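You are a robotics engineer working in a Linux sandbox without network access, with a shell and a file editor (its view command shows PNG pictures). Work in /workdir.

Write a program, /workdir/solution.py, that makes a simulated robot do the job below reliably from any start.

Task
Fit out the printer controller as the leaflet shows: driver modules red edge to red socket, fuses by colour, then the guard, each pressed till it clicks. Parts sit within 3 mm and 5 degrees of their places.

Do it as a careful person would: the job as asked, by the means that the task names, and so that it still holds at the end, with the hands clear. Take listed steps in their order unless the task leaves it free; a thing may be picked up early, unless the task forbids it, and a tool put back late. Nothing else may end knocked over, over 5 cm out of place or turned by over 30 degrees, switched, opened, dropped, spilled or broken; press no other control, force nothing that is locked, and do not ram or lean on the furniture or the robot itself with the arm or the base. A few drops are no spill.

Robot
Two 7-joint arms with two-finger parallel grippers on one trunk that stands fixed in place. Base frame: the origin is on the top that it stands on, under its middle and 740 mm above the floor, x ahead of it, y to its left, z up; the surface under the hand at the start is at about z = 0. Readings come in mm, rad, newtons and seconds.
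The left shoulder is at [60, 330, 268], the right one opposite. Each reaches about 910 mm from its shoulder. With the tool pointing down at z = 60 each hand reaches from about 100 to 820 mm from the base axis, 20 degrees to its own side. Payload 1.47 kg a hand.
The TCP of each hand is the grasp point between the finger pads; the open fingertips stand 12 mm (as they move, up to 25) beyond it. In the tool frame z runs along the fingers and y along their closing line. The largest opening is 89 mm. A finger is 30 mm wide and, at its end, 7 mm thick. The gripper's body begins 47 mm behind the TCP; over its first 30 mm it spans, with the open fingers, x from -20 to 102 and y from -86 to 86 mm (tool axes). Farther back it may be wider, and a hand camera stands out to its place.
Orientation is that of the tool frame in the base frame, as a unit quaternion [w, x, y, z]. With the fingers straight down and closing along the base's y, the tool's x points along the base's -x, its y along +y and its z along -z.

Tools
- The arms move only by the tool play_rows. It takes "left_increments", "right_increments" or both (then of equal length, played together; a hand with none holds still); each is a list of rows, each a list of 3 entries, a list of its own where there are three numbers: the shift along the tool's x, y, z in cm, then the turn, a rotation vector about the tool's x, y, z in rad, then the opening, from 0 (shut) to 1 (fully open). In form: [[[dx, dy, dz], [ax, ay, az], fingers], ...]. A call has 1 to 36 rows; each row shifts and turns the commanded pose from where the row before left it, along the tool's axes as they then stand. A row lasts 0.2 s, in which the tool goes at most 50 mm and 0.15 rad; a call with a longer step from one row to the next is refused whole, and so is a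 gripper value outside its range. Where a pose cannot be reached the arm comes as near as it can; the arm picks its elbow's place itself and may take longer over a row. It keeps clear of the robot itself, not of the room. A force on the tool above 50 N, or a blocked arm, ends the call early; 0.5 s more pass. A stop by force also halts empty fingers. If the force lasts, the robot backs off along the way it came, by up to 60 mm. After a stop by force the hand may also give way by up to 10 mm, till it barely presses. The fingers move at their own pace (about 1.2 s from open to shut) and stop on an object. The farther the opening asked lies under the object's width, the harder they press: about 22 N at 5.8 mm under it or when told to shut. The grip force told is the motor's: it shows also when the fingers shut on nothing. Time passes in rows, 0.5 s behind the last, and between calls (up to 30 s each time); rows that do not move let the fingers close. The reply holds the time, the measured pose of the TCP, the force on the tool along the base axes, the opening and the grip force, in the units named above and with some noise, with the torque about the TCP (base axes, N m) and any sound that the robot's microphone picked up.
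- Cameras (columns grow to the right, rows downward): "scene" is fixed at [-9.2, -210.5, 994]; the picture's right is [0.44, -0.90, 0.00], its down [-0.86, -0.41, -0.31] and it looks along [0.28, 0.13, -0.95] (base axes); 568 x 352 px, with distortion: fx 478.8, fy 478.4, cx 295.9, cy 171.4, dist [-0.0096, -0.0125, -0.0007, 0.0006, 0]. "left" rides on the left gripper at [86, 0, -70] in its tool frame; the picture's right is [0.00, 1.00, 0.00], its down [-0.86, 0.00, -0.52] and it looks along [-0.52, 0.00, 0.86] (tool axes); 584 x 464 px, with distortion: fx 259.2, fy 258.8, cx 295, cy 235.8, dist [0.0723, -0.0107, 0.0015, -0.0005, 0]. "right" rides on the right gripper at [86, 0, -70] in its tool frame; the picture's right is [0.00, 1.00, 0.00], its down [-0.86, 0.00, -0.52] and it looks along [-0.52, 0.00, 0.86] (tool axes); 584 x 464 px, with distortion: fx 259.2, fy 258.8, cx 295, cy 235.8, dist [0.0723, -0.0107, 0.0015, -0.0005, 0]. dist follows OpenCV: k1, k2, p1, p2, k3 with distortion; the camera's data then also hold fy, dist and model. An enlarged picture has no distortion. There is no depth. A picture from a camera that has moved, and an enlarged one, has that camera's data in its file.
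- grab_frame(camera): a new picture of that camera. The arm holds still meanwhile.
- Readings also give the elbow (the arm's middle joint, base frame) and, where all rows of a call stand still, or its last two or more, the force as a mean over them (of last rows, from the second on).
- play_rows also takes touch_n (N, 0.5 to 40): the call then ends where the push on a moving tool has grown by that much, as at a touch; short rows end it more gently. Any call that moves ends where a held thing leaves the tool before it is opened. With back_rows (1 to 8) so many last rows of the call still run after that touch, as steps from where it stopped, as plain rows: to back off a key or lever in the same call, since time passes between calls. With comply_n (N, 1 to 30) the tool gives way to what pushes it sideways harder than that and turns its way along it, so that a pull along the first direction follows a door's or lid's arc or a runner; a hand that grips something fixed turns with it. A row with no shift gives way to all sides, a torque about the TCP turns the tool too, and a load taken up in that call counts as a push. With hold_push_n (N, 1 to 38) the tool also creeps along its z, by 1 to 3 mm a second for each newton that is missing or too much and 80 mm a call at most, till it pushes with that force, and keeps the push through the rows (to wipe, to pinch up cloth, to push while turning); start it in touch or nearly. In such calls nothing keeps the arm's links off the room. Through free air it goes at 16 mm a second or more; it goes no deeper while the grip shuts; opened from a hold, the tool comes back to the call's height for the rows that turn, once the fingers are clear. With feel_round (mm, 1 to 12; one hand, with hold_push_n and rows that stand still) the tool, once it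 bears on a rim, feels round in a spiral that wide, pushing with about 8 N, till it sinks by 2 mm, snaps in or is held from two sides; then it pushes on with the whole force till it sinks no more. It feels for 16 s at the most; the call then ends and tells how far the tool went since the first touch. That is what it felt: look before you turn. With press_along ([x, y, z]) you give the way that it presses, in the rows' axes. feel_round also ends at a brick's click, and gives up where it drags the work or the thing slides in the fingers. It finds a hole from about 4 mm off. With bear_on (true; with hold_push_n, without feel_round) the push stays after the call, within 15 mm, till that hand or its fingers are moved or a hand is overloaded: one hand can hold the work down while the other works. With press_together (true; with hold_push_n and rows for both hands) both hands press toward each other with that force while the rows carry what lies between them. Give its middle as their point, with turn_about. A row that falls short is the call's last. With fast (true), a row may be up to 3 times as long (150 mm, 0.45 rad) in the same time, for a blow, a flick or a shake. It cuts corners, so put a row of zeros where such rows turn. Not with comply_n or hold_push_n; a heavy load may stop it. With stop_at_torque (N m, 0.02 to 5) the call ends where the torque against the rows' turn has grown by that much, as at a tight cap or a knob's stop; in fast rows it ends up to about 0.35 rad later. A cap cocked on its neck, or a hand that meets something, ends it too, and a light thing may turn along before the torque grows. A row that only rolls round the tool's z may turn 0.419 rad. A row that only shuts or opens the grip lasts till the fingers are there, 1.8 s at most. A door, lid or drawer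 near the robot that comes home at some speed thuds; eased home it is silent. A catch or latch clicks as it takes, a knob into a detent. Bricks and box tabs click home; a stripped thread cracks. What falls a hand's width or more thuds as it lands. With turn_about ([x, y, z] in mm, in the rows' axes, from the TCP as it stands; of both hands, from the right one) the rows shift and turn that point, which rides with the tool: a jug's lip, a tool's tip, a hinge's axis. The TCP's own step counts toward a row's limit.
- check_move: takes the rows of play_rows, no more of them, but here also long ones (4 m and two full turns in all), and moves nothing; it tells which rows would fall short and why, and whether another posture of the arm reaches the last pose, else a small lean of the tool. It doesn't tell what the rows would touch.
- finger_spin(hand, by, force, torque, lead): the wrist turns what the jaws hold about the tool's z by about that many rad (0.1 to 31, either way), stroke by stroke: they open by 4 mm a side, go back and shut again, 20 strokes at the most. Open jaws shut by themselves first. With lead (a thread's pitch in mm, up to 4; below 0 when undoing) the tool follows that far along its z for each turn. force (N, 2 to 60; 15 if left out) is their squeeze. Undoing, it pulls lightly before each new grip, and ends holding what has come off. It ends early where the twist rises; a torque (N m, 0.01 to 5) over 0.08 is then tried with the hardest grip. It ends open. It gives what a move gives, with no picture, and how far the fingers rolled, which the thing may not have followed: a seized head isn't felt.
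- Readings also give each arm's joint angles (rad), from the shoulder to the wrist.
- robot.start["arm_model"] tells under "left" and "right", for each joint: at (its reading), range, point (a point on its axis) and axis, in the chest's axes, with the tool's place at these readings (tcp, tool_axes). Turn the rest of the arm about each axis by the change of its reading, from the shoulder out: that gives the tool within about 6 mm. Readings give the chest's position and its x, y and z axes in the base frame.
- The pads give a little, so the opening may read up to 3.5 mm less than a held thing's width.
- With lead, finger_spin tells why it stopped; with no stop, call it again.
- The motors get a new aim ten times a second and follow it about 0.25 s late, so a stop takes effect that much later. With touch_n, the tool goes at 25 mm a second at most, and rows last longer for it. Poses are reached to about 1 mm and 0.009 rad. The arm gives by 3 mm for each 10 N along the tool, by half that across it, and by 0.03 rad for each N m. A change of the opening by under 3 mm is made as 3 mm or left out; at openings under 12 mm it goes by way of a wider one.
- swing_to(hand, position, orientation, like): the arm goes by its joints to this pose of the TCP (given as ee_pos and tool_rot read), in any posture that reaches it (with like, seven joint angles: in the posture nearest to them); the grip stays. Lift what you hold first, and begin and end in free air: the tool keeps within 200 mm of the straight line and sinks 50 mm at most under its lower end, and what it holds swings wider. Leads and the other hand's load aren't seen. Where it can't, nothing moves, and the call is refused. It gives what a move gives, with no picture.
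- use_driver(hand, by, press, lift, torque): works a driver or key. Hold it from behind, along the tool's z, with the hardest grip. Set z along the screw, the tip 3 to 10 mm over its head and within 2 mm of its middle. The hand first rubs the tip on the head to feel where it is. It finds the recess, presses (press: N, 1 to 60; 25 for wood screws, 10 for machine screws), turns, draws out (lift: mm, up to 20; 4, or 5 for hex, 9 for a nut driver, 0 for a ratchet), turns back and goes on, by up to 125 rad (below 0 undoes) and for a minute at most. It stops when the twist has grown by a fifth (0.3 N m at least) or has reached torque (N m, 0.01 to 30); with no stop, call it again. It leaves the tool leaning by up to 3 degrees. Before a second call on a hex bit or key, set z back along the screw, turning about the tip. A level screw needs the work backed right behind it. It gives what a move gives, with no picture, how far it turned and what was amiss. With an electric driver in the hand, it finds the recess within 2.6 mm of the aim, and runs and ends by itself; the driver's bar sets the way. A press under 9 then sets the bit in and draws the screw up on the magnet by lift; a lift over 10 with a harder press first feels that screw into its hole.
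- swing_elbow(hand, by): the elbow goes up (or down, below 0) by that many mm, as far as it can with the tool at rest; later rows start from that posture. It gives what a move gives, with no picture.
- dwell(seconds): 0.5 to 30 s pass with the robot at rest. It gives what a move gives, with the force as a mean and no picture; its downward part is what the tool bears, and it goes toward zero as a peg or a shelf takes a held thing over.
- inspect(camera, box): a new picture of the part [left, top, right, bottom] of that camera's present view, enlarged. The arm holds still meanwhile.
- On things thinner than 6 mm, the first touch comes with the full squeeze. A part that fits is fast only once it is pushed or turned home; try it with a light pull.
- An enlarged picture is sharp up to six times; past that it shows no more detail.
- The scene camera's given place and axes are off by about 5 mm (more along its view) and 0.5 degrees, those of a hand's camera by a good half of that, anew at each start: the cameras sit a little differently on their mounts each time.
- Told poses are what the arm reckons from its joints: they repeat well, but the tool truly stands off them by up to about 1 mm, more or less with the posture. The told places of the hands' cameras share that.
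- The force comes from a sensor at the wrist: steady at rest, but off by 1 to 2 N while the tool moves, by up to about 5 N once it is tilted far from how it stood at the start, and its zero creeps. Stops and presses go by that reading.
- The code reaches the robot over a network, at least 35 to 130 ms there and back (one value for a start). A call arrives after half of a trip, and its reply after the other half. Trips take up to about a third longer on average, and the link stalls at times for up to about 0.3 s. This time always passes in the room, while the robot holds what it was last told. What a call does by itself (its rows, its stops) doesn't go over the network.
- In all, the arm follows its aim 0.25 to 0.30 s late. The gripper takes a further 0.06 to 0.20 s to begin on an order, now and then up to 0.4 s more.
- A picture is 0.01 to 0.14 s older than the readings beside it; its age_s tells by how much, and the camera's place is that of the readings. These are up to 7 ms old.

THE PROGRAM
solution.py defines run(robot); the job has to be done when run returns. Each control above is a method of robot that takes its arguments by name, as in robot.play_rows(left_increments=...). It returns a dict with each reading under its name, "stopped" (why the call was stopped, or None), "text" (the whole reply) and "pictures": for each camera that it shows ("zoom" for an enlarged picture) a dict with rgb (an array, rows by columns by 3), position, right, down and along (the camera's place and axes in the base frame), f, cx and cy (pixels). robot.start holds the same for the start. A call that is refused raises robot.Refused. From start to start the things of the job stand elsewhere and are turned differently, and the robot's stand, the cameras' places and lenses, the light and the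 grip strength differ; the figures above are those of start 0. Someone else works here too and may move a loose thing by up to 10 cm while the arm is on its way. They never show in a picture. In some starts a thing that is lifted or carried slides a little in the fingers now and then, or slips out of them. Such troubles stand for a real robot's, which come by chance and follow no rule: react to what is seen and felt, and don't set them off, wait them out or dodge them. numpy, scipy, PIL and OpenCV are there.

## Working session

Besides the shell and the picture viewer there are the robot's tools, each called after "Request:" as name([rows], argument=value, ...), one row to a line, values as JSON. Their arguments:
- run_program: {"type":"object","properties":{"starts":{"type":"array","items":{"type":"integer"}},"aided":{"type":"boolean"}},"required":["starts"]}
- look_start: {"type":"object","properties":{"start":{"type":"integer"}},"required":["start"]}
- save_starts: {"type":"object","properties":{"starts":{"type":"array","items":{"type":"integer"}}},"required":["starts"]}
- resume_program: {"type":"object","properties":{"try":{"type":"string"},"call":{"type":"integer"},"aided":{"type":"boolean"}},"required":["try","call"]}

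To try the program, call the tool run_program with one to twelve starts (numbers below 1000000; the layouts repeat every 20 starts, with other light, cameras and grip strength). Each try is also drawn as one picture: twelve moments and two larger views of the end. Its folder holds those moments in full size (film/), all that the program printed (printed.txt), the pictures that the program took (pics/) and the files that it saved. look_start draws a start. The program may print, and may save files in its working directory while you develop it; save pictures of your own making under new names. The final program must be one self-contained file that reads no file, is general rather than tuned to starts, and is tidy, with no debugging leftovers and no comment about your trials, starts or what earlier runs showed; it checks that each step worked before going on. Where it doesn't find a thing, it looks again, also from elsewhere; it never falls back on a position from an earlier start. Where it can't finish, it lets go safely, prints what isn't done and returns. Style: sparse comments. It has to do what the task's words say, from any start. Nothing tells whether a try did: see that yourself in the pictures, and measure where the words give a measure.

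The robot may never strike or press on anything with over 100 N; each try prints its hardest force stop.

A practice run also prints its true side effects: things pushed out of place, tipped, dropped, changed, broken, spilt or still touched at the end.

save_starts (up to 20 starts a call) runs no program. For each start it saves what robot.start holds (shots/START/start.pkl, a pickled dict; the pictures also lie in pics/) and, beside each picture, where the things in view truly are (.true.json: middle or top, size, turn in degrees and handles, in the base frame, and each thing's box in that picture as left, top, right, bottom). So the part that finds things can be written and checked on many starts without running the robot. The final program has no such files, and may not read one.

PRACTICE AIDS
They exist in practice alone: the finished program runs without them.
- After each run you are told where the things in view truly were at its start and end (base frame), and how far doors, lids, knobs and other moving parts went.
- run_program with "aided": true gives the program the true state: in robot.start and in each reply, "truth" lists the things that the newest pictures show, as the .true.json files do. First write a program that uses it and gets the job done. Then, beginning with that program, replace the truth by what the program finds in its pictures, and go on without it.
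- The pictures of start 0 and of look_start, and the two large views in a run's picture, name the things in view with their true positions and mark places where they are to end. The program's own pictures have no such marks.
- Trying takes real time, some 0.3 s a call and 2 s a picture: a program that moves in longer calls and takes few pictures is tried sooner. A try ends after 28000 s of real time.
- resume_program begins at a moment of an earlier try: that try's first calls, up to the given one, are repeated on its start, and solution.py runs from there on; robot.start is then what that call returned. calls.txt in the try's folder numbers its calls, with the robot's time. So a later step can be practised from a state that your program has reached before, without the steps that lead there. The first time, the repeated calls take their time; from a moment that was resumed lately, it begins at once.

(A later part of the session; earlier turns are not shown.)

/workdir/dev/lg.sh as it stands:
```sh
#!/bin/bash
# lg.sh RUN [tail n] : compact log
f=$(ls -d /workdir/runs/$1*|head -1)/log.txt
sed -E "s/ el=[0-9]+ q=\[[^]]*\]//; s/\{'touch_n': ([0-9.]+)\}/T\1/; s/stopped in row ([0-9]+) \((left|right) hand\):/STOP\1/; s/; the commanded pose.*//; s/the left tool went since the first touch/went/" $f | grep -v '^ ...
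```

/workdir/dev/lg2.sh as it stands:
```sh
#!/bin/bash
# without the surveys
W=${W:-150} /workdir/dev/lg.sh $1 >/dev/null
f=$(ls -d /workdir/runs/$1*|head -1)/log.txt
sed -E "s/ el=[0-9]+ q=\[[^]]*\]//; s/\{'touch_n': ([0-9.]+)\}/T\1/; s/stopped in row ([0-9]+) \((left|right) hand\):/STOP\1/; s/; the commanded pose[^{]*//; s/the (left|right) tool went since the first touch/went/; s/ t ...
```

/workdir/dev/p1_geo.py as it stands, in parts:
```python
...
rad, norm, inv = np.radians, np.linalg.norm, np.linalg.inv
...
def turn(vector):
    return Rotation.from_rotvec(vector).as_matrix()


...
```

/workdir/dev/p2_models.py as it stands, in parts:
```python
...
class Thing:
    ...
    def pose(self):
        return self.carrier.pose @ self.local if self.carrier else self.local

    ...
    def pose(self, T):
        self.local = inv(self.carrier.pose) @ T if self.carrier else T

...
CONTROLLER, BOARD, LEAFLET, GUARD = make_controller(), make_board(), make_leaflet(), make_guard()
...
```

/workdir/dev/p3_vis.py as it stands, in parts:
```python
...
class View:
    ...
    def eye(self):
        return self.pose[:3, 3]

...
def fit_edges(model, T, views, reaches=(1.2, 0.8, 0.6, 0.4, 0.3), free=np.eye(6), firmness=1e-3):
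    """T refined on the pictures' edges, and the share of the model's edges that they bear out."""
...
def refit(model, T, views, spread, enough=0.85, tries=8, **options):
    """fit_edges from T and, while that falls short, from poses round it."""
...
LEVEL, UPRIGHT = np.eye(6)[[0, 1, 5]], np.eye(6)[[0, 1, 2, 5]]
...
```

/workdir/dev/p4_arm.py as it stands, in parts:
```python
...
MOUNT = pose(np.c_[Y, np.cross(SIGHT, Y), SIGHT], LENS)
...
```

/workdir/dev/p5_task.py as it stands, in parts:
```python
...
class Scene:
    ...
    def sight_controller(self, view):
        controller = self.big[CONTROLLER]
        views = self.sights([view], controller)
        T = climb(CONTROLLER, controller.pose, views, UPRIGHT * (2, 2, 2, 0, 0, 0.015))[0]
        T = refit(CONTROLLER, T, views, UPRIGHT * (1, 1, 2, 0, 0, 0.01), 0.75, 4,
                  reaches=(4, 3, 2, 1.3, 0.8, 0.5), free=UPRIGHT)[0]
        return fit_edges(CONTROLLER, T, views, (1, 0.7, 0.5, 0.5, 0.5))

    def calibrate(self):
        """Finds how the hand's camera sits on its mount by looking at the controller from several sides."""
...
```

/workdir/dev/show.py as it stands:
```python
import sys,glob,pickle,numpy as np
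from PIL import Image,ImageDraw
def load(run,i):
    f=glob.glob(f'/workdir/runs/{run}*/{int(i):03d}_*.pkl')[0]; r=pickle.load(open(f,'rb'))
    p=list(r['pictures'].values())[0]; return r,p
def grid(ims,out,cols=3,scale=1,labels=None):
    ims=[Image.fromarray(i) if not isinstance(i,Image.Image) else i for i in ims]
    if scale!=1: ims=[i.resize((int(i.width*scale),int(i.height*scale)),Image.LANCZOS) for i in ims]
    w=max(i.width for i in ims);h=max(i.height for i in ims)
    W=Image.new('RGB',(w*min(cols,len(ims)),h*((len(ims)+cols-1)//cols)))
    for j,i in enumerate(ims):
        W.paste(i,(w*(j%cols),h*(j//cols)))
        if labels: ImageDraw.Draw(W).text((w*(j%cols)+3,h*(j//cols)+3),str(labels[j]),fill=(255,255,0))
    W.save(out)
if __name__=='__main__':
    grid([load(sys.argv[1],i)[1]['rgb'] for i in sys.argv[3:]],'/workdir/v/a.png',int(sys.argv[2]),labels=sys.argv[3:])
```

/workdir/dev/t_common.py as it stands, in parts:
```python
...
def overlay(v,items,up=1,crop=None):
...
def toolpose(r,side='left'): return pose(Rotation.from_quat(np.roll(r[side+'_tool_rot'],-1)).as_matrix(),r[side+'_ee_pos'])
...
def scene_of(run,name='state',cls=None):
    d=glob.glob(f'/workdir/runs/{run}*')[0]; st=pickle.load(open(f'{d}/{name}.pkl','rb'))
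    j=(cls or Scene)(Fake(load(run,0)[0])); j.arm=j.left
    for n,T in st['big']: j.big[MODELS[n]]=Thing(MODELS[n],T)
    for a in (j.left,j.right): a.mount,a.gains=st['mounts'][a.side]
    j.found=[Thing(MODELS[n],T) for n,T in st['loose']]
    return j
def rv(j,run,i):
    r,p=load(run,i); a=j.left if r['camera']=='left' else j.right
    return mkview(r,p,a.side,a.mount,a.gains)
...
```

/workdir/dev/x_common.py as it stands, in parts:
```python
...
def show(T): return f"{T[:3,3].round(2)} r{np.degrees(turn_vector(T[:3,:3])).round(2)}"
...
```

```bash
cd /workdir/dev; ./lg.sh 019_start25 | head -20 | cut -c1-150; cat > t_cal.py <<'E'
from t_common import *
run=sys.argv[1]; ids=[int(x) for x in sys.argv[2].split(',')]
j=scene_of(run); a=j.left; print('mount',show(inv(MOUNT)@a.mount)); a.mount=MOUNT
tools=[];seen=[];ims=[]
tr=[t for t in load(run,ids[0])[0]['truth'] if t['name']=='printer controller'][0]; print(tr)
j.big[CONTROLLER].pose=pose(turn(Z*rad(tr['yaw'])),tr['centre'])
for i in ids:
    v=rv(j,run,i); T,sh=j.sight_controller(v); print(i,show(T),round(sh,2))
    tools.append(toolpose(load(run,i)[0])); seen.append(inv(v.pose)@T); ims.append(overlay(v,[(CONTROLLER,T)],1.5))
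m,T,sc=calibrate(tools,seen); print(show(inv(MOUNT)@m),show(T),sc)
mosaic(ims,'/workdir/v/a.png',2,1)
E
python3 t_cal.py 019_start25 2,3,4
```

```text
[2] r 27  t=6.2 p=[230.4, -659.9, 340.9] w=88.8/0 F=[-0.3, 0.0, -0.4]  
< use 4s 
[4] l 12  t=9.3 p=[269.7, -0.1, 329.7] w=88.8/0 F=[0.0, -0.1, -0.1]  
   locate controller 0.55 [ 224. -140.   39.] zoom#1
   locate leaflet 0.87 [ 356. -150.    0.] zoom#1
   locate board 0.50 [245.  79.   9.] zoom#1
[8] l 11  t=22.3 p=[199.3, -145.5, 152.7] w=88.8/0 F=[0.2, 0.0, 0.0]  
[11] l 19  t=27.1 p=[236.7, -160.8, 152.6] w=88.8/0 F=[0.5, 0.0, -0.2]  
[14] l 19  t=32.1 p=[243.8, -123.0, 152.7] w=88.8/0 F=[0.1, -0.5, -0.4]  
< calibrate 43s 
[17] l 35  t=40.1 p=[269.6, 0.3, 328.8] w=88.8/0 F=[0.1, -0.3, -0.4]  
   locate controller 0.71 [ 220. -141.   39.] zoom#6
   locate leaflet 0.91 [ 355. -149.    0.] zoom#6
   locate board 0.82 [242.  79.   9.] zoom#6
[21] l 11  t=52.4 p=[181.6, 41.6, 141.1] w=88.8/0 F=[0.0, 0.0, -0.4]  
[24] l 19  t=57.1 p=[220.3, 30.0, 143.2] w=88.8/0 F=[0.3, 0.0, -0.2]  
   find blue module 2 [205.  53.  27.] 0.86 209 tilt 1 zoom#8
   find blue fuse 2 [205.  53.  27.] 0.34 173 tilt 38 zoom#8
[27] l 19  t=64.8 p=[186.2, 97.9, 142.8] w=88.8/0 F=[0.3, 0.2, -0.1]  
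[30] l 19  t=69.5 p=[226.3, 91.8, 142.7] w=88.8/0 F=[-0.1, 0.2, 0.0]  
mount [ 0.36 -1.27 -8.69] r[-0.1   0.01 -0.04]
{'name': 'printer controller', 'centre': [219.0, -141.0, 40.0], 'size': [200.0, 110.0, 79.0], 'yaw': -116.0, 'tilt': 0, 'foot_top_z': [0.0, 79.0]}
2 [ 223.06 -139.83   32.43] r[  -0.05    0.09 -115.95] 0.84
3 [ 215.6  -135.99   32.25] r[   0.11   -0.14 -115.9 ] 0.84
4 [ 213.51 -143.73   31.88] r[   0.19   -0.06 -115.88] 0.84
[ 0.36 -1.27 -8.69] r[-0.1   0.01 -0.04] [ 217.86 -140.75   39.18] r[   0.06    0.01 -115.87] 0.13653956286776056
```

View /workdir/v/a.png

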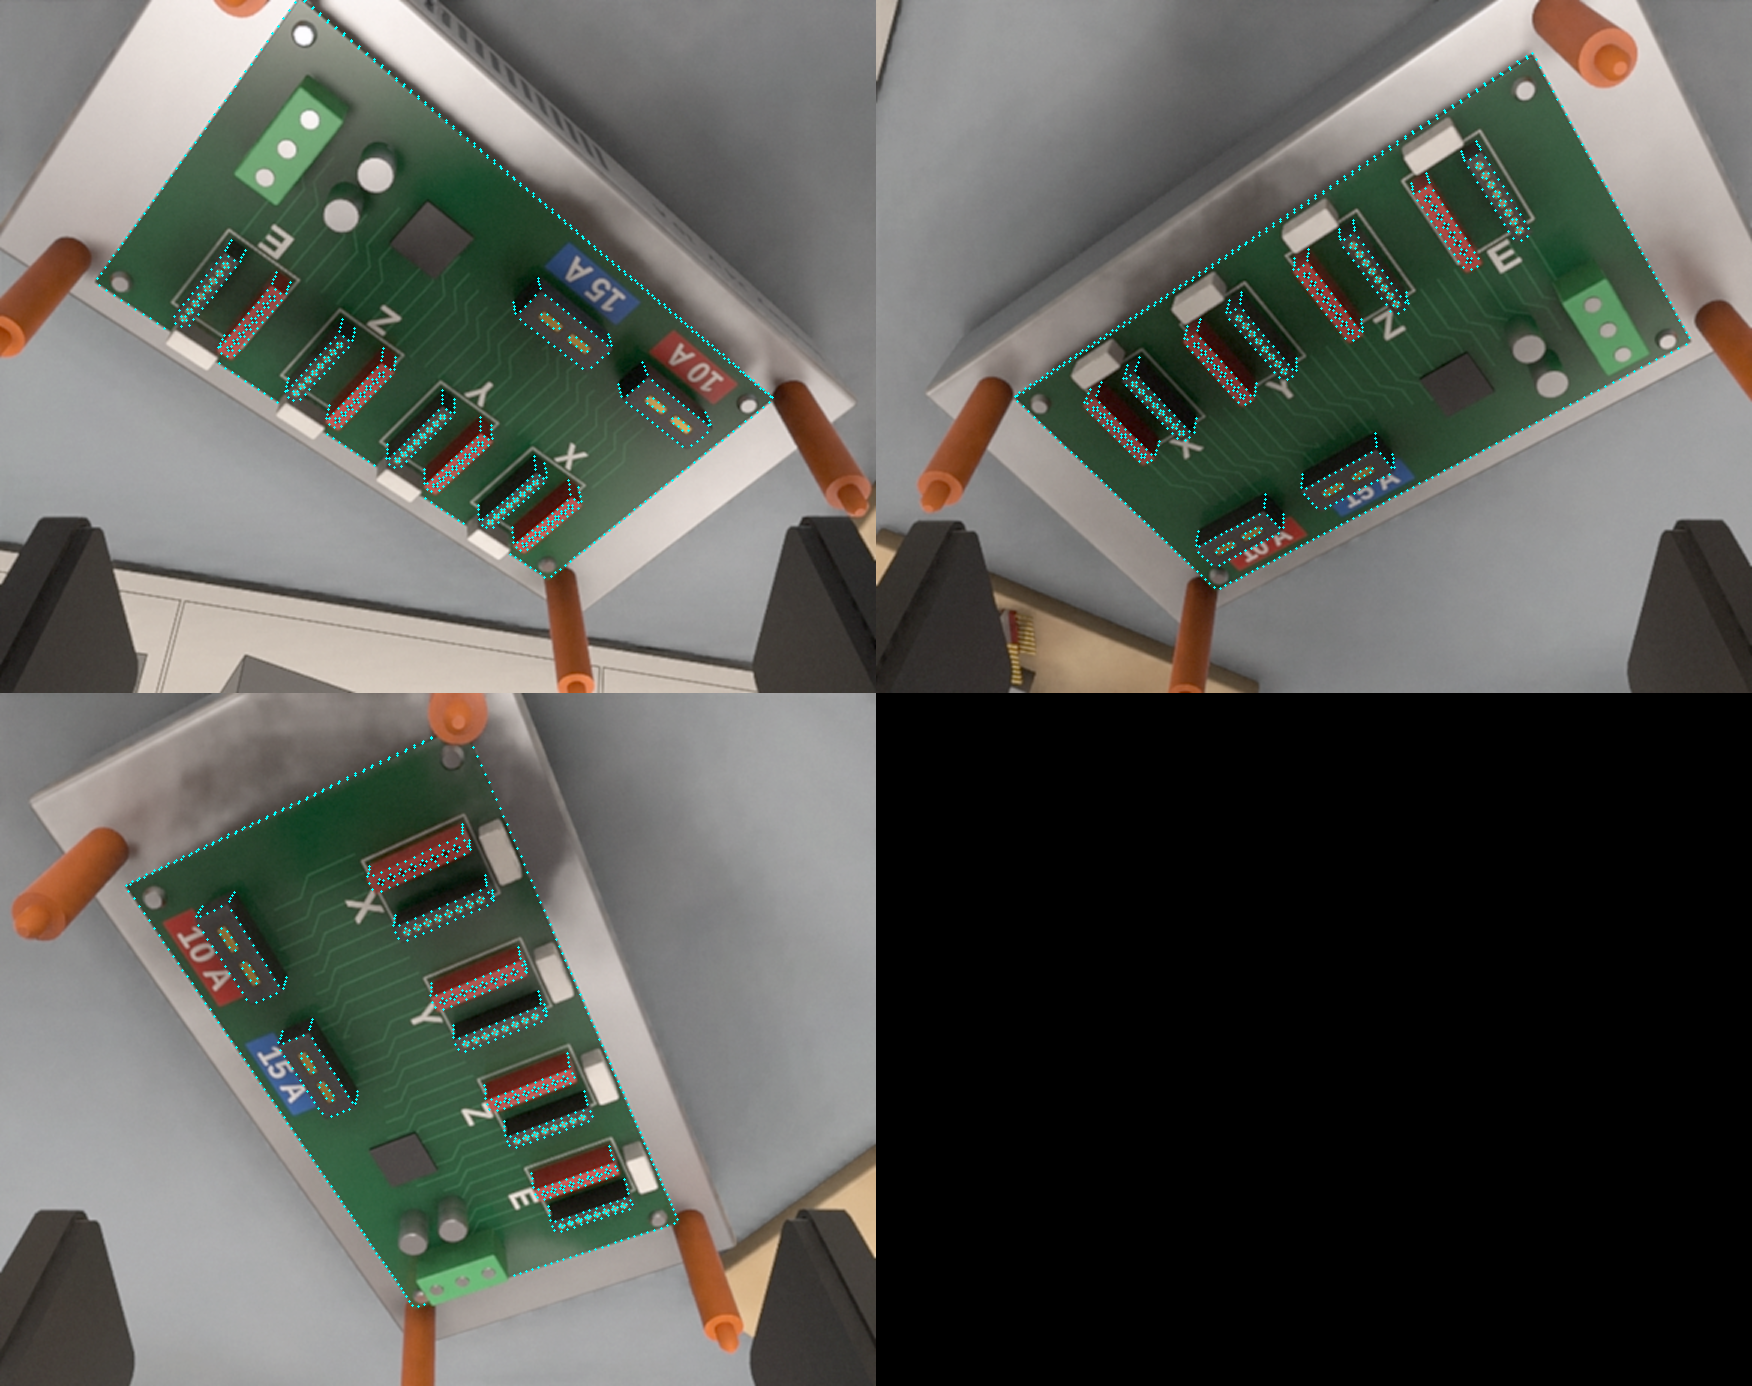

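```bash
cd /workdir/dev; cat > t_cal2.py <<'E'
from t_common import *
run=sys.argv[1]; ids=[int(x) for x in sys.argv[2].split(',')]
j=scene_of(run); ims=[]; c=j.big[CONTROLLER]
for i in ids:
    v=rv(j,run,i)
    T,sh=refit(CONTROLLER,c.pose,[v],np.eye(6)*(1.5,1.5,.5,0,0,.005),.99,30,reaches=(2,1.3,.8,.5,.4),free=UPRIGHT,firmness=3)
    T2,sh2=fit_edges(CONTROLLER,T,[v],(.8,.6,.5,.4,.4))
    print(i,show(T),round(sh,2),'| free',show(T2),round(sh2,2)); ims.append(overlay(v,[(CONTROLLER,T)],1.5))
mosaic(ims[:4],'/workdir/v/a.png',2,1)
E
python3 t_cal2.py 019_start25 21,22,77,78,79,23,24,27,28,31,32
```

```text
21 [ 217.52 -140.95   39.38] r[  -0.     -0.   -116.11] 0.92 | free [ 217.69 -140.85   39.05] r[  -0.04    0.1  -115.98] 0.91
22 [ 217.71 -139.96   38.73] r[  -0.     -0.   -116.43] 0.63 | free [ 217.77 -140.54   39.2 ] r[   0.01    0.14 -115.95] 0.74
77 [ 217.52 -141.3    39.89] r[  -0.     -0.   -115.96] 0.76 | free [ 217.53 -141.38   39.96] r[   0.02    0.03 -115.93] 0.77
78 [ 217.67 -140.96   39.33] r[  -0.     -0.   -115.77] 0.59 | free [ 217.57 -141.04   39.6 ] r[   0.06    0.04 -115.93] 0.65
79 [ 217.64 -141.11   39.14] r[  -0.     -0.   -115.88] 0.63 | free [ 217.56 -141.25   39.46] r[   0.07    0.08 -116.07] 0.66
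23 [ 218.13 -140.6    39.13] r[  -0.     -0.   -115.87] 0.78 | free [ 217.97 -140.62   39.45] r[  -0.12    0.05 -115.9 ] 0.76
24 [ 217.81 -140.99   39.17] r[  -0.     -0.   -115.84] 0.72 | free [ 217.61 -140.84   38.76] r[   0.06    0.19 -115.87] 0.73
27 [ 218.27 -140.74   39.1 ] r[  -0.     -0.   -115.94] 0.76 | free [ 218.18 -140.76   39.31] r[  -0.12   -0.03 -115.96] 0.75
28 [ 217.79 -140.87   38.8 ] r[  -0.    -0.  -115.9] 0.72 | free [ 217.74 -140.83   38.67] r[   0.1     0.13 -115.93] 0.73
31 [ 218.15 -140.76   39.46] r[  -0.     -0.   -115.98] 0.76 | free [ 218.2  -140.8    39.28] r[  -0.1     0.07 -115.94] 0.77
32 [ 217.8  -140.8    39.22] r[  -0.     -0.   -115.95] 0.75 | free [ 217.66 -140.55   38.66] r[   0.2     0.29 -115.97] 0.75
```

View /workdir/v/a.png

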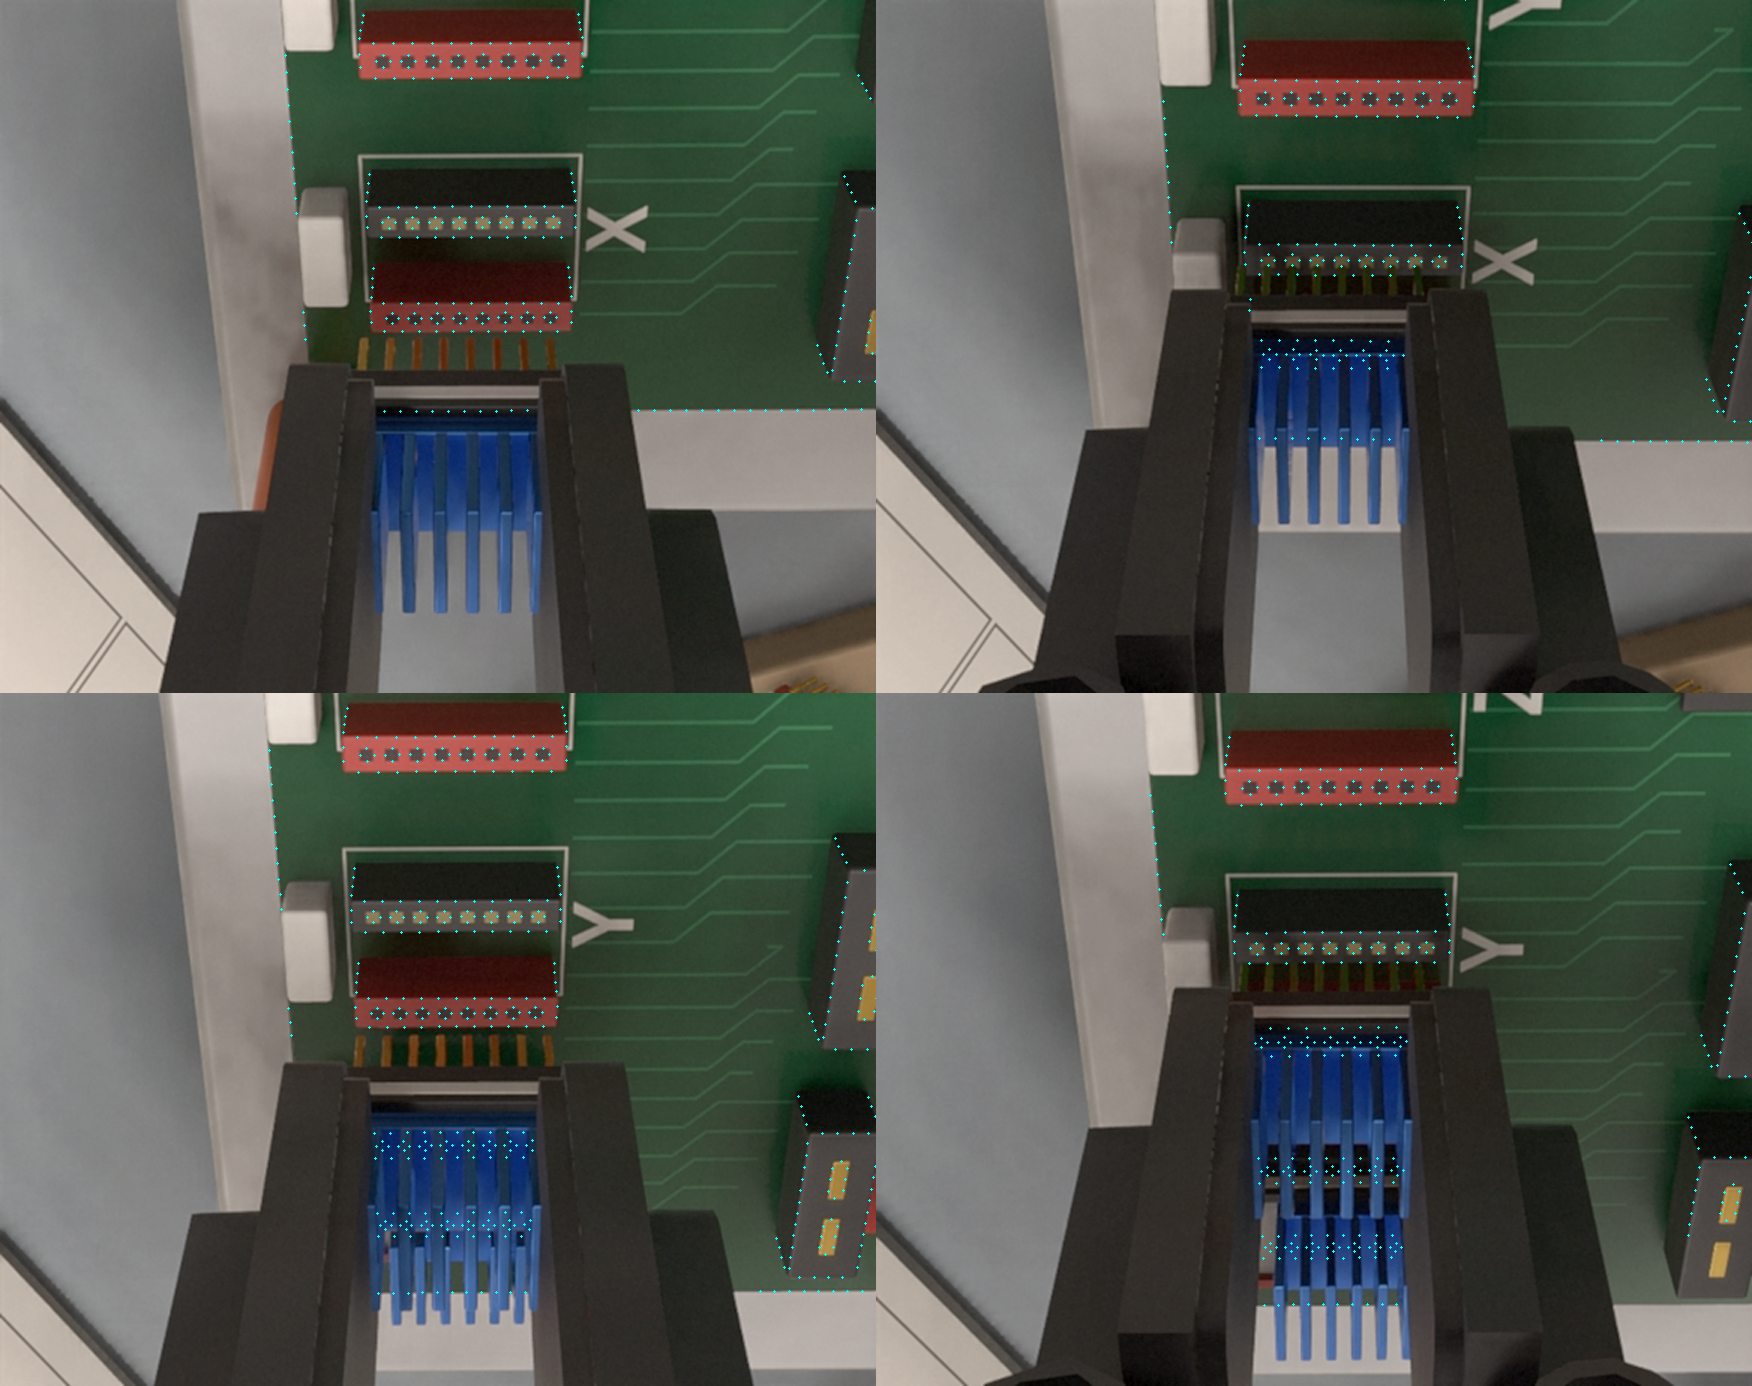

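```bash
cd /workdir/dev; ./lg2.sh 019_start24 | awk '/orange guard at/{s=1} s' | head -70; ./lg.sh 019_start24 | grep -B3 -A8 "find orange" | head -30
```

```text
< plan 2s orange guard at [ 250. -459. 22.] tilt 1 -> seat axis 1 w 14.0 open 23.0 lean 1 twist -35 hold at [ 0. 0. 19.2] phi 0
[758] r 19 p=[250.7, -460.2, 79.8] w=22.8/0 F=[-0.2, 0.0, -0.1] 
[759] r 5 T5 p=[250.8, -459.9, 66.9] w=22.8/0 F=[-0.2, 0.2, -0.3] 
 track orange guard 0.98 d=[ 0.27 -0.02 -0.07] 0.6deg zoom#155
[761] r 6 T4 p=[250.8, -460.1, 52.1] w=22.8/0 F=[-0.3, 0.0, 0.0] 
[766] r 12 T3.5 p=[250.9, -460.2, 43.2] w=22.8/0 F=[-0.3, 0.1, -0.1] 
[767] r 4 p=[251.0, -460.2, 43.2] w=14.0/26 F=[-0.2, -0.1, 0.1] 
[768] r 7 p=[250.4, -459.2, 68.2] w=14.0/26 F=[-0.2, 0.2, -1.2] 
[769] r 5 p=[250.8, -460.4, 88.4] w=4.1/0 F=[-0.5, 0.1, -0.3] STOP5 the held thing left the tool
!!! TROUBLE in pick: the right arm was stopped: STOP5 the held thing left the tool
[770] r 4 p=[250.8, -460.3, 88.3] w=8.0/0 F=[-0.4, 0.1, -0.3] 
[771] r 7 p=[250.5, -459.9, 113.6] w=8.0/0 F=[-0.3, 0.1, -0.2] 
[772] r 5 p=[250.5, -460.4, 143.1] w=8.0/0 F=[-0.1, 0.1, -0.2] 
[774] r 35 p=[290.4, -339.8, 329.4] w=8.0/0 F=[-0.1, 0.0, -0.2] 
 locate controller 0.77 [ 257. -156. 39.] zoom#157
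 refit controller 0.72 d=[0.62 0.4 0.56] 0.1deg zoom#159
 track orange guard 0.16 d=[-0.01 0.05 -0.01] 0.9deg zoom#159
 refit controller 0.67 d=[ 0.16 -0.01 -0.05] 0.0deg zoom#160
 track orange guard 0.19 d=[-0.02 0.2 0.19] 0.9deg zoom#160
 refit controller 0.72 d=[-0.03 0.03 0.02] 0.0deg zoom#161
 track orange guard 0.20 d=[-0. 0.17 0.2 ] 0.9deg zoom#161
!!! TROUBLE in is_home: the orange guard is not in its seat z#161
< survey 14s 
< plan 1s orange guard at [ 254. -460. 23.] tilt 0 -> seat axis 1 w 14.0 open 23.0 lean 5 twist -33 hold at [ 0. 0. 21.5] phi 5
[802] r 11 p=[255.1, -461.5, 81.1] w=22.4/0 F=[0.0, 0.0, -0.1] 
[803] r 5 T5 p=[255.2, -461.4, 70.5] w=22.4/0 F=[-0.2, 0.2, -0.1] 
 track orange guard 0.98 d=[ 0.1 -0.06 -0.17] 0.8deg zoom#166
[805] r 6 T4 p=[254.8, -461.8, 55.2] w=22.8/0 F=[-0.3, 0.3, 0.0] 
[806] r 13 T3.5 p=[254.8, -461.8, 45.1] w=22.8/0 F=[-0.2, 0.0, 0.1] 
[807] r 4 p=[254.8, -461.8, 45.1] w=14.0/28 F=[-0.1, 0.1, 0.2] 
[808] r 7 p=[254.4, -461.8, 70.1] w=14.0/28 F=[-0.1, 0.1, -1.1] 
[809] r 5 p=[255.2, -461.3, 90.3] w=14.0/27 F=[-0.2, 0.1, -0.9] 
 track orange guard 0.85 d=[ 0.07 0.09 -0.14] 0.1deg zoom#169
< check_held 2s G [-0.1 0. 21.6] turned 0.1
[815] r 20 p=[259.8, -156.3, 136.7] w=14.0/28 F=[-0.1, 0.2, -1.0] 
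 track orange guard 0.80 d=[-0.03 0.09 -0.01] 0.4deg zoom#172
< check_held 0s G [-0.1 -0.1 21.7] turned 0.4
 refit controller 0.61 d=[-0.11 0.54 0.36] 0.1deg zoom#172
[819] r 7 T4 p=[259.7, -155.7, 118.3] w=14.0/28 F=[-0.2, 0.1, -1.0] 
 track orange guard 0.87 d=[-0.07 0.11 -0.11] 0.1deg zoom#175
< check_held 0s G [-0.2 -0.1 21.8] turned 0.1
 refit controller 0.62 d=[0.04 0.11 0.03] 0.0deg zoom#175
< line_up 6s miss [ -0.08 -0.18 -11.04] 0.3deg
 height 11.04
[823] r 15 T3.5 p=[259.8, -155.7, 109.6] w=14.0/28 F=[-0.1, -0.1, 0.6] STOP13
[824] r 3 p=[259.9, -155.8, 110.0] w=14.0/28 F=[0.0, 0.2, -1.1] 
 height 2.74
[825] r 10 PUSH20 p=[258.0, -159.1, 107.5] w=14.0/28 F=[-0.8, -0.5, 1.0] STOP10 sank{'went': [-2.2, -3.6, -1.7], 'heard': 'snap'}
[826] r 4 p=[258.0, -159.1, 107.5] w=23.2/0 F=[0.0, 0.0, -0.1] 
[827] r 7 p=[257.6, -158.9, 132.7] w=23.2/0 F=[0.1, 0.0, -0.3] 
< insert 33s 
 refit controller 0.25 d=[-0.78 -0.94 -0.07] 0.1deg zoom#177
!!! TROUBLE in is_home: the controller is no longer where it was z#177
 locate controller 0.17 [209. -67. 39.] zoom#179
 locate controller 0.30 [217. -67. 39.] zoom#181
 locate controller 0.00 [615. 37. 39.] zoom#183
 locate controller 0.00 [363. 142. 39.] zoom#185
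!!! TROUBLE in recover: the controller is not to be seen z#185
 locate controller 0.27 [ 164. -179. 39.] zoom#187
 locate controller 0.30 [ 165. -174. 39.] zoom#189
 locate controller 0.00 [373. 330. 39.] zoom#191
 locate controller 0.00 [274. 261. 39.] zoom#193
!!! TROUBLE in recover: the controller is not to be seen z#193
 locate controller 0.13 [ 171. -108. 39.] zoom#195
 locate controller 0.44 [232. -52. 39.] zoom#197
 locate controller 0.00 [ 509. -272. 39.] zoom#199
 locate controller 0.00 [ 595. -213. 39.] zoom#201
!!! TROUBLE in recover: the controller is not to be seen z#201
 locate controller 0.30 [ 165. -181. 39.] zoom#203
 locate controller 0.41 [232. -52. 39.] zoom#205
   locate controller 0.77 [ 257. -156.   39.] zoom#151
[748] r 19  t=1343.2 p=[264.0, -444.0, 122.7] w=88.8/0 F=[-0.1, 0.0, -0.2]  
[751] r 19  t=1347.9 p=[269.1, -483.9, 123.1] w=88.8/0 F=[-0.4, -0.1, -0.2]  
   find orange guard 2 [ 248. -465.   11.] 0.55 751 tilt 1 zoom#153
[754] r 19  t=1354.2 p=[230.3, -480.3, 123.0] w=88.8/0 F=[-0.1, 0.0, -0.2]  
   find orange guard 3 [ 250. -463.   17.] 0.74 748 tilt 1 zoom#154
< survey 22s 
< plan 2s orange guard at [ 250. -459.   22.] tilt 1 -> seat axis 1 w 14.0 open 23.0 lean 1 twist -35 hold at [ 0.   0.  19.2] phi 0
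[758] r 19  t=1362.3 p=[250.7, -460.2, 79.8] w=22.8/0 F=[-0.2, 0.0, -0.1]  
[759] r 5 T5 t=1363.9 p=[250.8, -459.9, 66.9] w=22.8/0 F=[-0.2, 0.2, -0.3]  
   track orange guard 0.98 d=[ 0.27 -0.02 -0.07] 0.6deg zoom#155
[761] r 6 T4 t=1365.9 p=[250.8, -460.1, 52.1] w=22.8/0 F=[-0.3, 0.0, 0.0]  
[762] r 6  t=1367.8 p=[250.8, -460.1, 52.1] w=22.8/0 F=[-0.2, 0.0, -0.3]  
[763] r 6  t=1369.6 p=[251.0, -460.0, 52.1] w=22.8/0 F=[-0.3, 0.1, -0.1]  
--
   locate controller 0.77 [ 258. -156.   39.] zoom#163
[795] r 19  t=1431.8 p=[267.0, -443.4, 123.8] w=88.8/0 F=[-0.3, 0.2, 0.1]  
[798] r 19  t=1436.5 p=[272.3, -483.6, 123.4] w=88.8/0 F=[-0.1, 0.3, 0.0]  
   find orange guard 2 [ 252. -466.   11.] 0.77 734 tilt 0 zoom#165
< survey 14s 
< plan 1s orange guard at [ 254. -460.   23.] tilt 0 -> seat axis 1 w 14.0 open 23.0 lean 5 twist -33 hold at [ 0.   0.  21.5] phi 5
[802] r 11  t=1442.4 p=[255.1, -461.5, 81.1] w=22.4/0 F=[0.0, 0.0, -0.1]  
[803] r 5 T5 t=1444.0 p=[255.2, -461.4, 70.5] w=22.4/0 F=[-0.2, 0.2, -0.1]  
   track orange guard 0.98 d=[ 0.1  -0.06 -0.17] 0.8deg zoom#166
[805] r 6 T4 t=1446.0 p=[254.8, -461.8, 55.2] w=22.8/0 F=[-0.3, 0.3, 0.0]  
[806] r 13 T3.5 t=1449.2 p=[254.8, -461.8, 45.1] w=22.8/0 F=[-0.2, 0.0, 0.1]  
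[807] r 4  t=1451.3 p=[254.8, -461.8, 45.1] w=14.0/28 F=[-0.1, 0.1, 0.2]  
```

```bash
cd /workdir/dev; ./lg2.sh 019_start22 | awk '/red fuse at/{s=1} s' | grep -v -E "locate|refit" | head -150
```

```text
< plan 2s red fuse at [352. 36. 3.] tilt 85 -> lay axis 2 w 19.0 open 28.0 lean 5 twist -23 hold at [-9. 0. 23.7] phi 90
[408] l 11 p=[358.8, 28.4, 120.5] w=27.9/0 F=[-0.1, 0.2, 0.2] 
[409] l 16 T5 p=[358.6, 28.4, 51.6] w=27.9/0 F=[-0.2, 0.2, 0.3] 
 track red fuse 0.78 d=[-0.18 -0.19 -0.08] 0.4deg zoom#90
[411] l 6 T4 p=[359.1, 28.3, 36.3] w=27.9/0 F=[0.0, 0.2, 0.3] 
[412] l 16 T3.5 p=[358.3, 28.3, 25.0] w=27.9/0 F=[-0.3, 0.3, 0.8] STOP14
[413] l 4 p=[358.4, 28.3, 25.2] w=18.7/18 F=[0.4, 0.3, 1.1] 
[414] l 7 p=[358.4, 28.3, 49.9] w=18.7/18 F=[-0.2, 0.2, 0.2] 
[415] l 4 p=[358.1, 28.1, 69.6] w=18.7/18 F=[-0.1, 0.3, 0.3] 
 track red fuse 0.42 d=[0.07 0.09 0.04] 0.3deg zoom#91
!!! TROUBLE in check_held: the red fuse does not lie in the fingers as it should z#91
[417] l 7 p=[358.1, 28.1, 95.2] w=18.7/18 F=[0.0, 0.1, 0.3] 
[420] l 19 p=[269.5, -0.5, 330.1] w=18.7/18 F=[-0.1, 0.4, 0.2] 
 track red fuse 0.59 d=[ 0.64 -0.28 -0.36] 3.8deg zoom#94
< check_held 6s G [-9.7 -0.3 23.1] turned 4.0
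[425] l 29 p=[391.6, 375.3, 82.6] w=18.7/19 F=[0.0, 0.3, 0.2] 
[426] l 5 T5 p=[389.6, 374.9, 69.6] w=18.7/18 F=[0.0, 0.2, 0.3] 
[427] l 36 T3.5 p=[390.0, 375.1, 33.6] w=18.7/19 F=[0.1, 0.3, 0.4] 
[428] l 15 T3.5 p=[390.3, 375.1, 25.2] w=18.7/18 F=[0.1, 0.2, 0.6] STOP11
[429] l 4 p=[390.3, 375.1, 25.2] w=27.9/0 F=[0.0, 0.4, 0.5] 
[430] l 7 p=[389.8, 374.8, 50.0] w=27.9/0 F=[0.1, 0.2, 0.0] 
 find red fuse 2 [384. 371. 3.] 0.92 217 tilt 85 zoom#96
< put_aside 24s 
< survey 39s 
< plan 2s red fuse at [382. 371. 3.] tilt 85 -> stand axis 0 w 19.2 open 28.2 lean 40 twist -87 hold at [ 9. 0. 26.] phi 45
[458] l 27 p=[383.6, 359.4, 84.3] w=28.4/0 F=[-0.3, 0.3, -0.4] 
[459] l 8 T5 p=[383.6, 359.6, 55.3] w=28.4/0 F=[-0.4, 0.3, -0.2] 
 track red fuse 0.61 d=[ 0.68 -1.16 -0.05] 0.7deg zoom#104
[461] l 6 T4 p=[384.2, 358.0, 39.7] w=28.4/0 F=[-0.3, 0.4, -0.1] 
[462] l 17 T3.5 p=[384.3, 357.9, 28.7] w=28.4/0 F=[-0.2, 0.0, 0.5] STOP15
[463] l 4 p=[384.4, 357.9, 28.9] w=19.1/21 F=[0.3, 0.4, 0.5] 
[464] l 7 p=[384.0, 357.7, 54.0] w=19.1/21 F=[-0.2, 0.3, -0.4] 
[465] l 4 p=[384.3, 357.7, 73.2] w=19.1/21 F=[-0.3, 0.2, -0.4] 
 track red fuse 0.53 d=[ 0. -0.02 -0.07] 0.4deg zoom#105
< check_held 1s G [ 9.2 -0. 25.6] turned 0.0
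[469] l 19 p=[375.5, 322.9, 86.3] w=8.8/0 F=[-0.2, 0.2, -0.3] STOP4 the held thing left the tool
!!! TROUBLE in deliver: the left arm was stopped: STOP4 the held thing left the tool
[470] l 4 p=[375.5, 322.8, 86.3] w=14.1/0 F=[-0.2, 0.4, -0.2] 
[471] l 7 p=[371.0, 321.3, 110.7] w=14.1/0 F=[-0.3, 0.3, -0.3] 
[474] l 19 p=[270.1, -0.3, 330.1] w=14.1/0 F=[0.0, 0.3, 0.0] 
 track red fuse 0.11 d=[0. 0.03 0.01] 0.1deg zoom#109
 track red fuse 0.21 d=[0.11 1.95 4.17] 3.6deg zoom#110
 track red fuse 0.18 d=[0.81 3.87 1.28] 9.8deg zoom#111
!!! TROUBLE in is_home: the red fuse is not in its seat z#111
< survey 35s 
< plan 2s red fuse at [349. 194. 2.] tilt 87 -> lay axis 2 w 19.0 open 28.0 lean 3 twist 89 hold at [-12. 0. 23.7] phi 90
[508] l 19 p=[356.8, 203.7, 79.2] w=27.9/0 F=[0.1, 0.4, 0.0] 
[509] l 8 T5 p=[356.9, 203.3, 50.7] w=27.9/0 F=[-0.1, 0.2, 0.1] 
 track red fuse 0.75 d=[-0.32 -0.64 0.01] 0.3deg zoom#118
[511] l 6 T4 p=[356.4, 202.9, 35.8] w=27.9/0 F=[0.0, 0.3, 0.0] 
[512] l 16 T3.5 p=[356.6, 202.6, 25.0] w=27.9/0 F=[0.1, 0.3, 0.5] STOP14
[513] l 4 p=[356.7, 202.5, 25.2] w=18.7/21 F=[0.3, 0.1, 0.7] 
[514] l 7 p=[356.7, 202.8, 49.9] w=18.7/21 F=[-0.1, 0.1, 0.0] 
[515] l 5 p=[356.4, 203.0, 70.3] w=8.4/0 F=[0.3, 0.3, -0.1] STOP4 the held thing left the tool
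!!! TROUBLE in pick: the left arm was stopped: STOP4 the held thing left the tool
[516] l 4 p=[356.5, 203.2, 70.3] w=13.2/0 F=[0.1, 0.0, -0.1] 
[517] l 7 p=[356.1, 203.1, 95.6] w=13.2/0 F=[0.1, 0.3, -0.1] 
[520] l 35 p=[270.2, 0.2, 330.1] w=13.2/0 F=[0.1, 0.4, 0.0] 
 track red fuse 0.19 d=[-0.05 0.48 1.81] 1.7deg zoom#122
 track red fuse 0.21 d=[-0.24 1.97 3.12] 3.3deg zoom#123
 track red fuse 0.15 d=[-0.04 -0.21 -0.14] 0.6deg zoom#124
!!! TROUBLE in is_home: the red fuse is not in its seat z#124
< survey 31s 
< plan 2s red fuse at [359. 194. 3.] tilt 87 -> lay axis 2 w 19.0 open 28.0 lean 3 twist 72 hold at [-12. 0. 23.7] phi 90
[554] l 19 p=[368.2, 200.5, 79.8] w=27.9/0 F=[0.1, 0.1, 0.0] 
[555] l 8 T5 p=[367.9, 201.1, 51.2] w=27.9/0 F=[0.1, 0.4, 0.5] 
 track red fuse 0.71 d=[-0.3 0.05 -0.03] 0.4deg zoom#131
[557] l 6 T4 p=[367.7, 201.0, 36.6] w=27.9/0 F=[0.0, 0.3, 0.0] 
[560] l 16 T3.5 p=[368.8, 200.6, 25.0] w=27.9/0 F=[0.2, 0.3, 0.7] STOP14
[561] l 4 p=[368.5, 200.8, 25.2] w=18.7/18 F=[0.3, 0.3, 0.4] 
[562] l 7 p=[367.8, 200.8, 49.6] w=18.7/18 F=[0.2, 0.2, 0.0] 
[563] l 5 p=[368.5, 201.7, 70.5] w=18.7/18 F=[0.0, 0.2, 0.0] 
 track red fuse 0.63 d=[ 0.02 -0.02 -0.01] 0.6deg zoom#132
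< check_held 1s G [-11.6 -0. 22.5] turned 0.4
[567] l 11 p=[399.0, 380.0, 80.0] w=18.7/18 F=[0.0, 0.3, -0.1] 
[568] l 8 T5 p=[400.9, 379.8, 53.9] w=18.7/18 F=[0.0, 0.3, 0.0] 
 track red fuse 0.74 d=[ 0.01 -0. -0.02] 0.5deg zoom#133
< check_held 1s G [-11.6 -0. 22.5] turned 0.4
[570] l 8 T4 p=[400.7, 379.9, 31.5] w=18.7/18 F=[0.1, 0.5, 0.1] 
 height 6.97
[571] l 12 T3.5 p=[400.3, 379.6, 26.3] w=18.7/18 F=[-0.2, 0.6, 0.6] STOP9
 height 1.77
[572] l 4 p=[400.5, 379.6, 26.4] w=27.5/0 F=[0.2, 0.6, 0.4] 
[573] l 7 p=[401.6, 377.8, 51.6] w=27.5/0 F=[-0.1, 0.3, -0.2] 
 find red fuse 2 [388. 381. 4.] 0.93 224 tilt 87 zoom#135
< plan 2s red fuse at [387. 381. 3.] tilt 87 -> stand axis 0 w 19.2 open 28.2 lean 57 twist -83 hold at [-12. 0. 25.2] phi 30
[582] l 19 p=[382.1, 396.9, 80.6] w=27.5/0 F=[-0.5, 0.2, 1.0] 
[583] l 8 T5 p=[381.9, 396.0, 51.2] w=27.5/0 F=[-0.5, 0.2, 0.9] 
 track red fuse 0.63 d=[-0.01 0.11 -0.03] 0.3deg zoom#136
[585] l 6 T4 p=[382.1, 396.4, 36.2] w=27.5/0 F=[-0.6, 0.3, 0.8] 
[586] l 16 T3.5 p=[381.8, 396.6, 26.0] w=27.5/0 F=[-0.4, 0.4, 1.3] STOP13
[587] l 4 p=[381.8, 396.6, 26.2] w=19.1/22 F=[-0.3, 0.3, 1.4] 
[588] l 7 p=[381.7, 396.3, 51.2] w=19.1/23 F=[-0.5, 0.2, 0.9] 
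[589] l 4 p=[381.6, 396.3, 70.6] w=19.1/22 F=[-0.2, 0.2, 0.7] 
 track red fuse 0.82 d=[-0.06 -0.06 0.01] 0.5deg zoom#137
< check_held 1s G [-11.8 -0. 25. ] turned 0.1
[593] l 19 p=[365.6, 85.2, 86.9] w=19.1/22 F=[-0.2, 0.7, 0.0] 
[594] l 6 T5 p=[365.6, 85.3, 70.6] w=19.1/22 F=[-0.4, 0.8, 0.2] 
 track red fuse 0.67 d=[-0.79 -0.06 -0.59] 3.8deg zoom#138
< check_held 0s G [-12.1 0.1 25.9] turned 3.9
[596] l 7 T4 p=[365.8, 85.7, 53.3] w=19.1/22 F=[-0.1, 0.7, 0.4] 
 track red fuse 0.84 d=[-0.73 -0.05 -0.46] 1.5deg zoom#139
< check_held 0s G [-12.5 0. 26.6] turned 5.4
[601] l 3 T4 p=[367.2, 85.8, 53.8] w=19.1/22 F=[-0.2, 0.7, 0.1] 
 track red fuse 0.90 d=[-0.01 -0.03 -0.02] 0.7deg zoom#140
< check_held 0s G [-12.5 0. 26.6] turned 5.4
< line_up 11s miss [-0.24 0.11 -9.08] 0.4deg
 height 9.08
[604] l 12 T3.5 p=[367.3, 86.0, 51.2] w=19.1/22 F=[0.0, 0.8, 0.5] STOP5
 height 6.88
[605] l 5 p=[366.9, 85.9, 57.1] w=19.1/22 F=[-0.1, 0.5, -0.2] 
 track red fuse 0.80 d=[-0.01 -0.02 -0.02] 0.6deg zoom#141
< check_held 0s G [-12.5 0. 26.6] turned 5.4
[607] l 3 T4 p=[368.2, 86.0, 53.9] w=19.1/23 F=[-0.3, 0.7, 0.2] 
 track red fuse 0.89 d=[-0.01 -0.03 -0.02] 0.7deg zoom#142
< check_held 0s G [-12.5 0. 26.6] turned 5.4
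< line_up 10s miss [-0.4 -0.1 -9.46] 0.5deg
 height 9.46
[614] l 12 T3.5 p=[367.5, 86.5, 44.9] w=19.1/23 F=[0.1, 0.4, 0.7] STOP11
 height 0.56
[615] l 4 p=[367.5, 86.5, 44.9] w=28.4/0 F=[-0.1, 0.6, 0.2] 
[616] l 7 p=[366.9, 86.4, 69.6] w=28.4/0 F=[-0.2, 0.7, -0.3] 
 find red fuse 2 [345. 84. 24.] 0.82 130 tilt 0 zoom#144
< stand_fuse 37s 
< plan 1s red fuse at [344. 86. 24.] tilt 0 -> seat axis 1 w 5.4 open 14.4 lean 0 twist 132 hold at [ 5. 0. 19.6] phi 0
[625] l 19 p=[343.2, 81.4, 79.0] w=14.7/0 F=[0.2, 0.1, 0.1] 
[626] l 4 T5 p=[343.7, 81.3, 70.4] w=14.7/0 F=[0.2, 0.3, 0.0] 
 track red fuse 0.69 d=[-0.21 0.04 -0.03] 0.3deg zoom#145
[628] l 6 T4 p=[343.3, 80.9, 54.9] w=14.7/0 F=[0.2, 0.2, 0.2] 
[632] l 12 T3.5 p=[344.4, 81.6, 45.8] w=14.7/0 F=[0.2, 0.2, 0.0] 
[633] l 4 p=[344.4, 81.6, 45.8] w=5.3/22 F=[0.2, 0.2, 0.0] 
[634] l 7 p=[344.3, 81.5, 71.0] w=5.3/21 F=[0.0, 0.2, -0.2] 
[635] l 5 p=[344.0, 81.7, 91.6] w=5.3/21 F=[-0.1, 0.3, -0.3] 
 track red fuse 0.31 d=[-0.08 0.05 -0.04] 0.4deg zoom#146
!!! TROUBLE in check_held: the red fuse does not lie in the fingers as it should z#146
[637] l 7 p=[344.0, 81.3, 116.5] w=5.3/22 F=[0.2, 0.3, -0.2] 
[640] l 36 p=[279.1, 10.8, 307.8] w=5.3/22 F=[0.2, 0.2, -0.2] 
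[641] l 7 p=[269.4, 0.1, 330.0] w=5.3/22 F=[0.1, 0.3, 0.0] 
 track red fuse 0.32 d=[-0.05 -0.08 -0.04] 0.4deg zoom#149
!!! TROUBLE in check_held: the red fuse does not lie in the fingers as it should z#149
[646] l 31 p=[345.9, 374.9, 89.8] w=5.3/22 F=[0.1, 0.2, 0.1] 
[647] l 6 T5 p=[345.4, 374.9, 70.3] w=5.3/22 F=[-0.1, 0.5, 0.1] 
[648] l 36 T3.5 p=[345.3, 375.1, 35.6] w=5.3/22 F=[-0.1, 0.5, 0.9] STOP36
[649] l 3 p=[345.6, 375.1, 35.6] w=5.3/22 F=[0.1, 0.4, 0.3] 
[650] l 4 p=[345.6, 375.1, 35.6] w=14.1/0 F=[0.1, 0.5, 0.1] 
[651] l 7 p=[345.8, 375.1, 60.9] w=14.1/0 F=[0.1, 0.2, 0.1] 
 find red fuse 2 [350. 383. 5.] 0.92 218 tilt 86 zoom#151
< put_aside 24s 
< survey 35s 
< plan 1s red fuse at [349. 384. 3.] tilt 90 -> stand axis 0 w 19.2 open 28.2 lean 60 twist -95 hold at [-12. 0. 26.] phi 30
```

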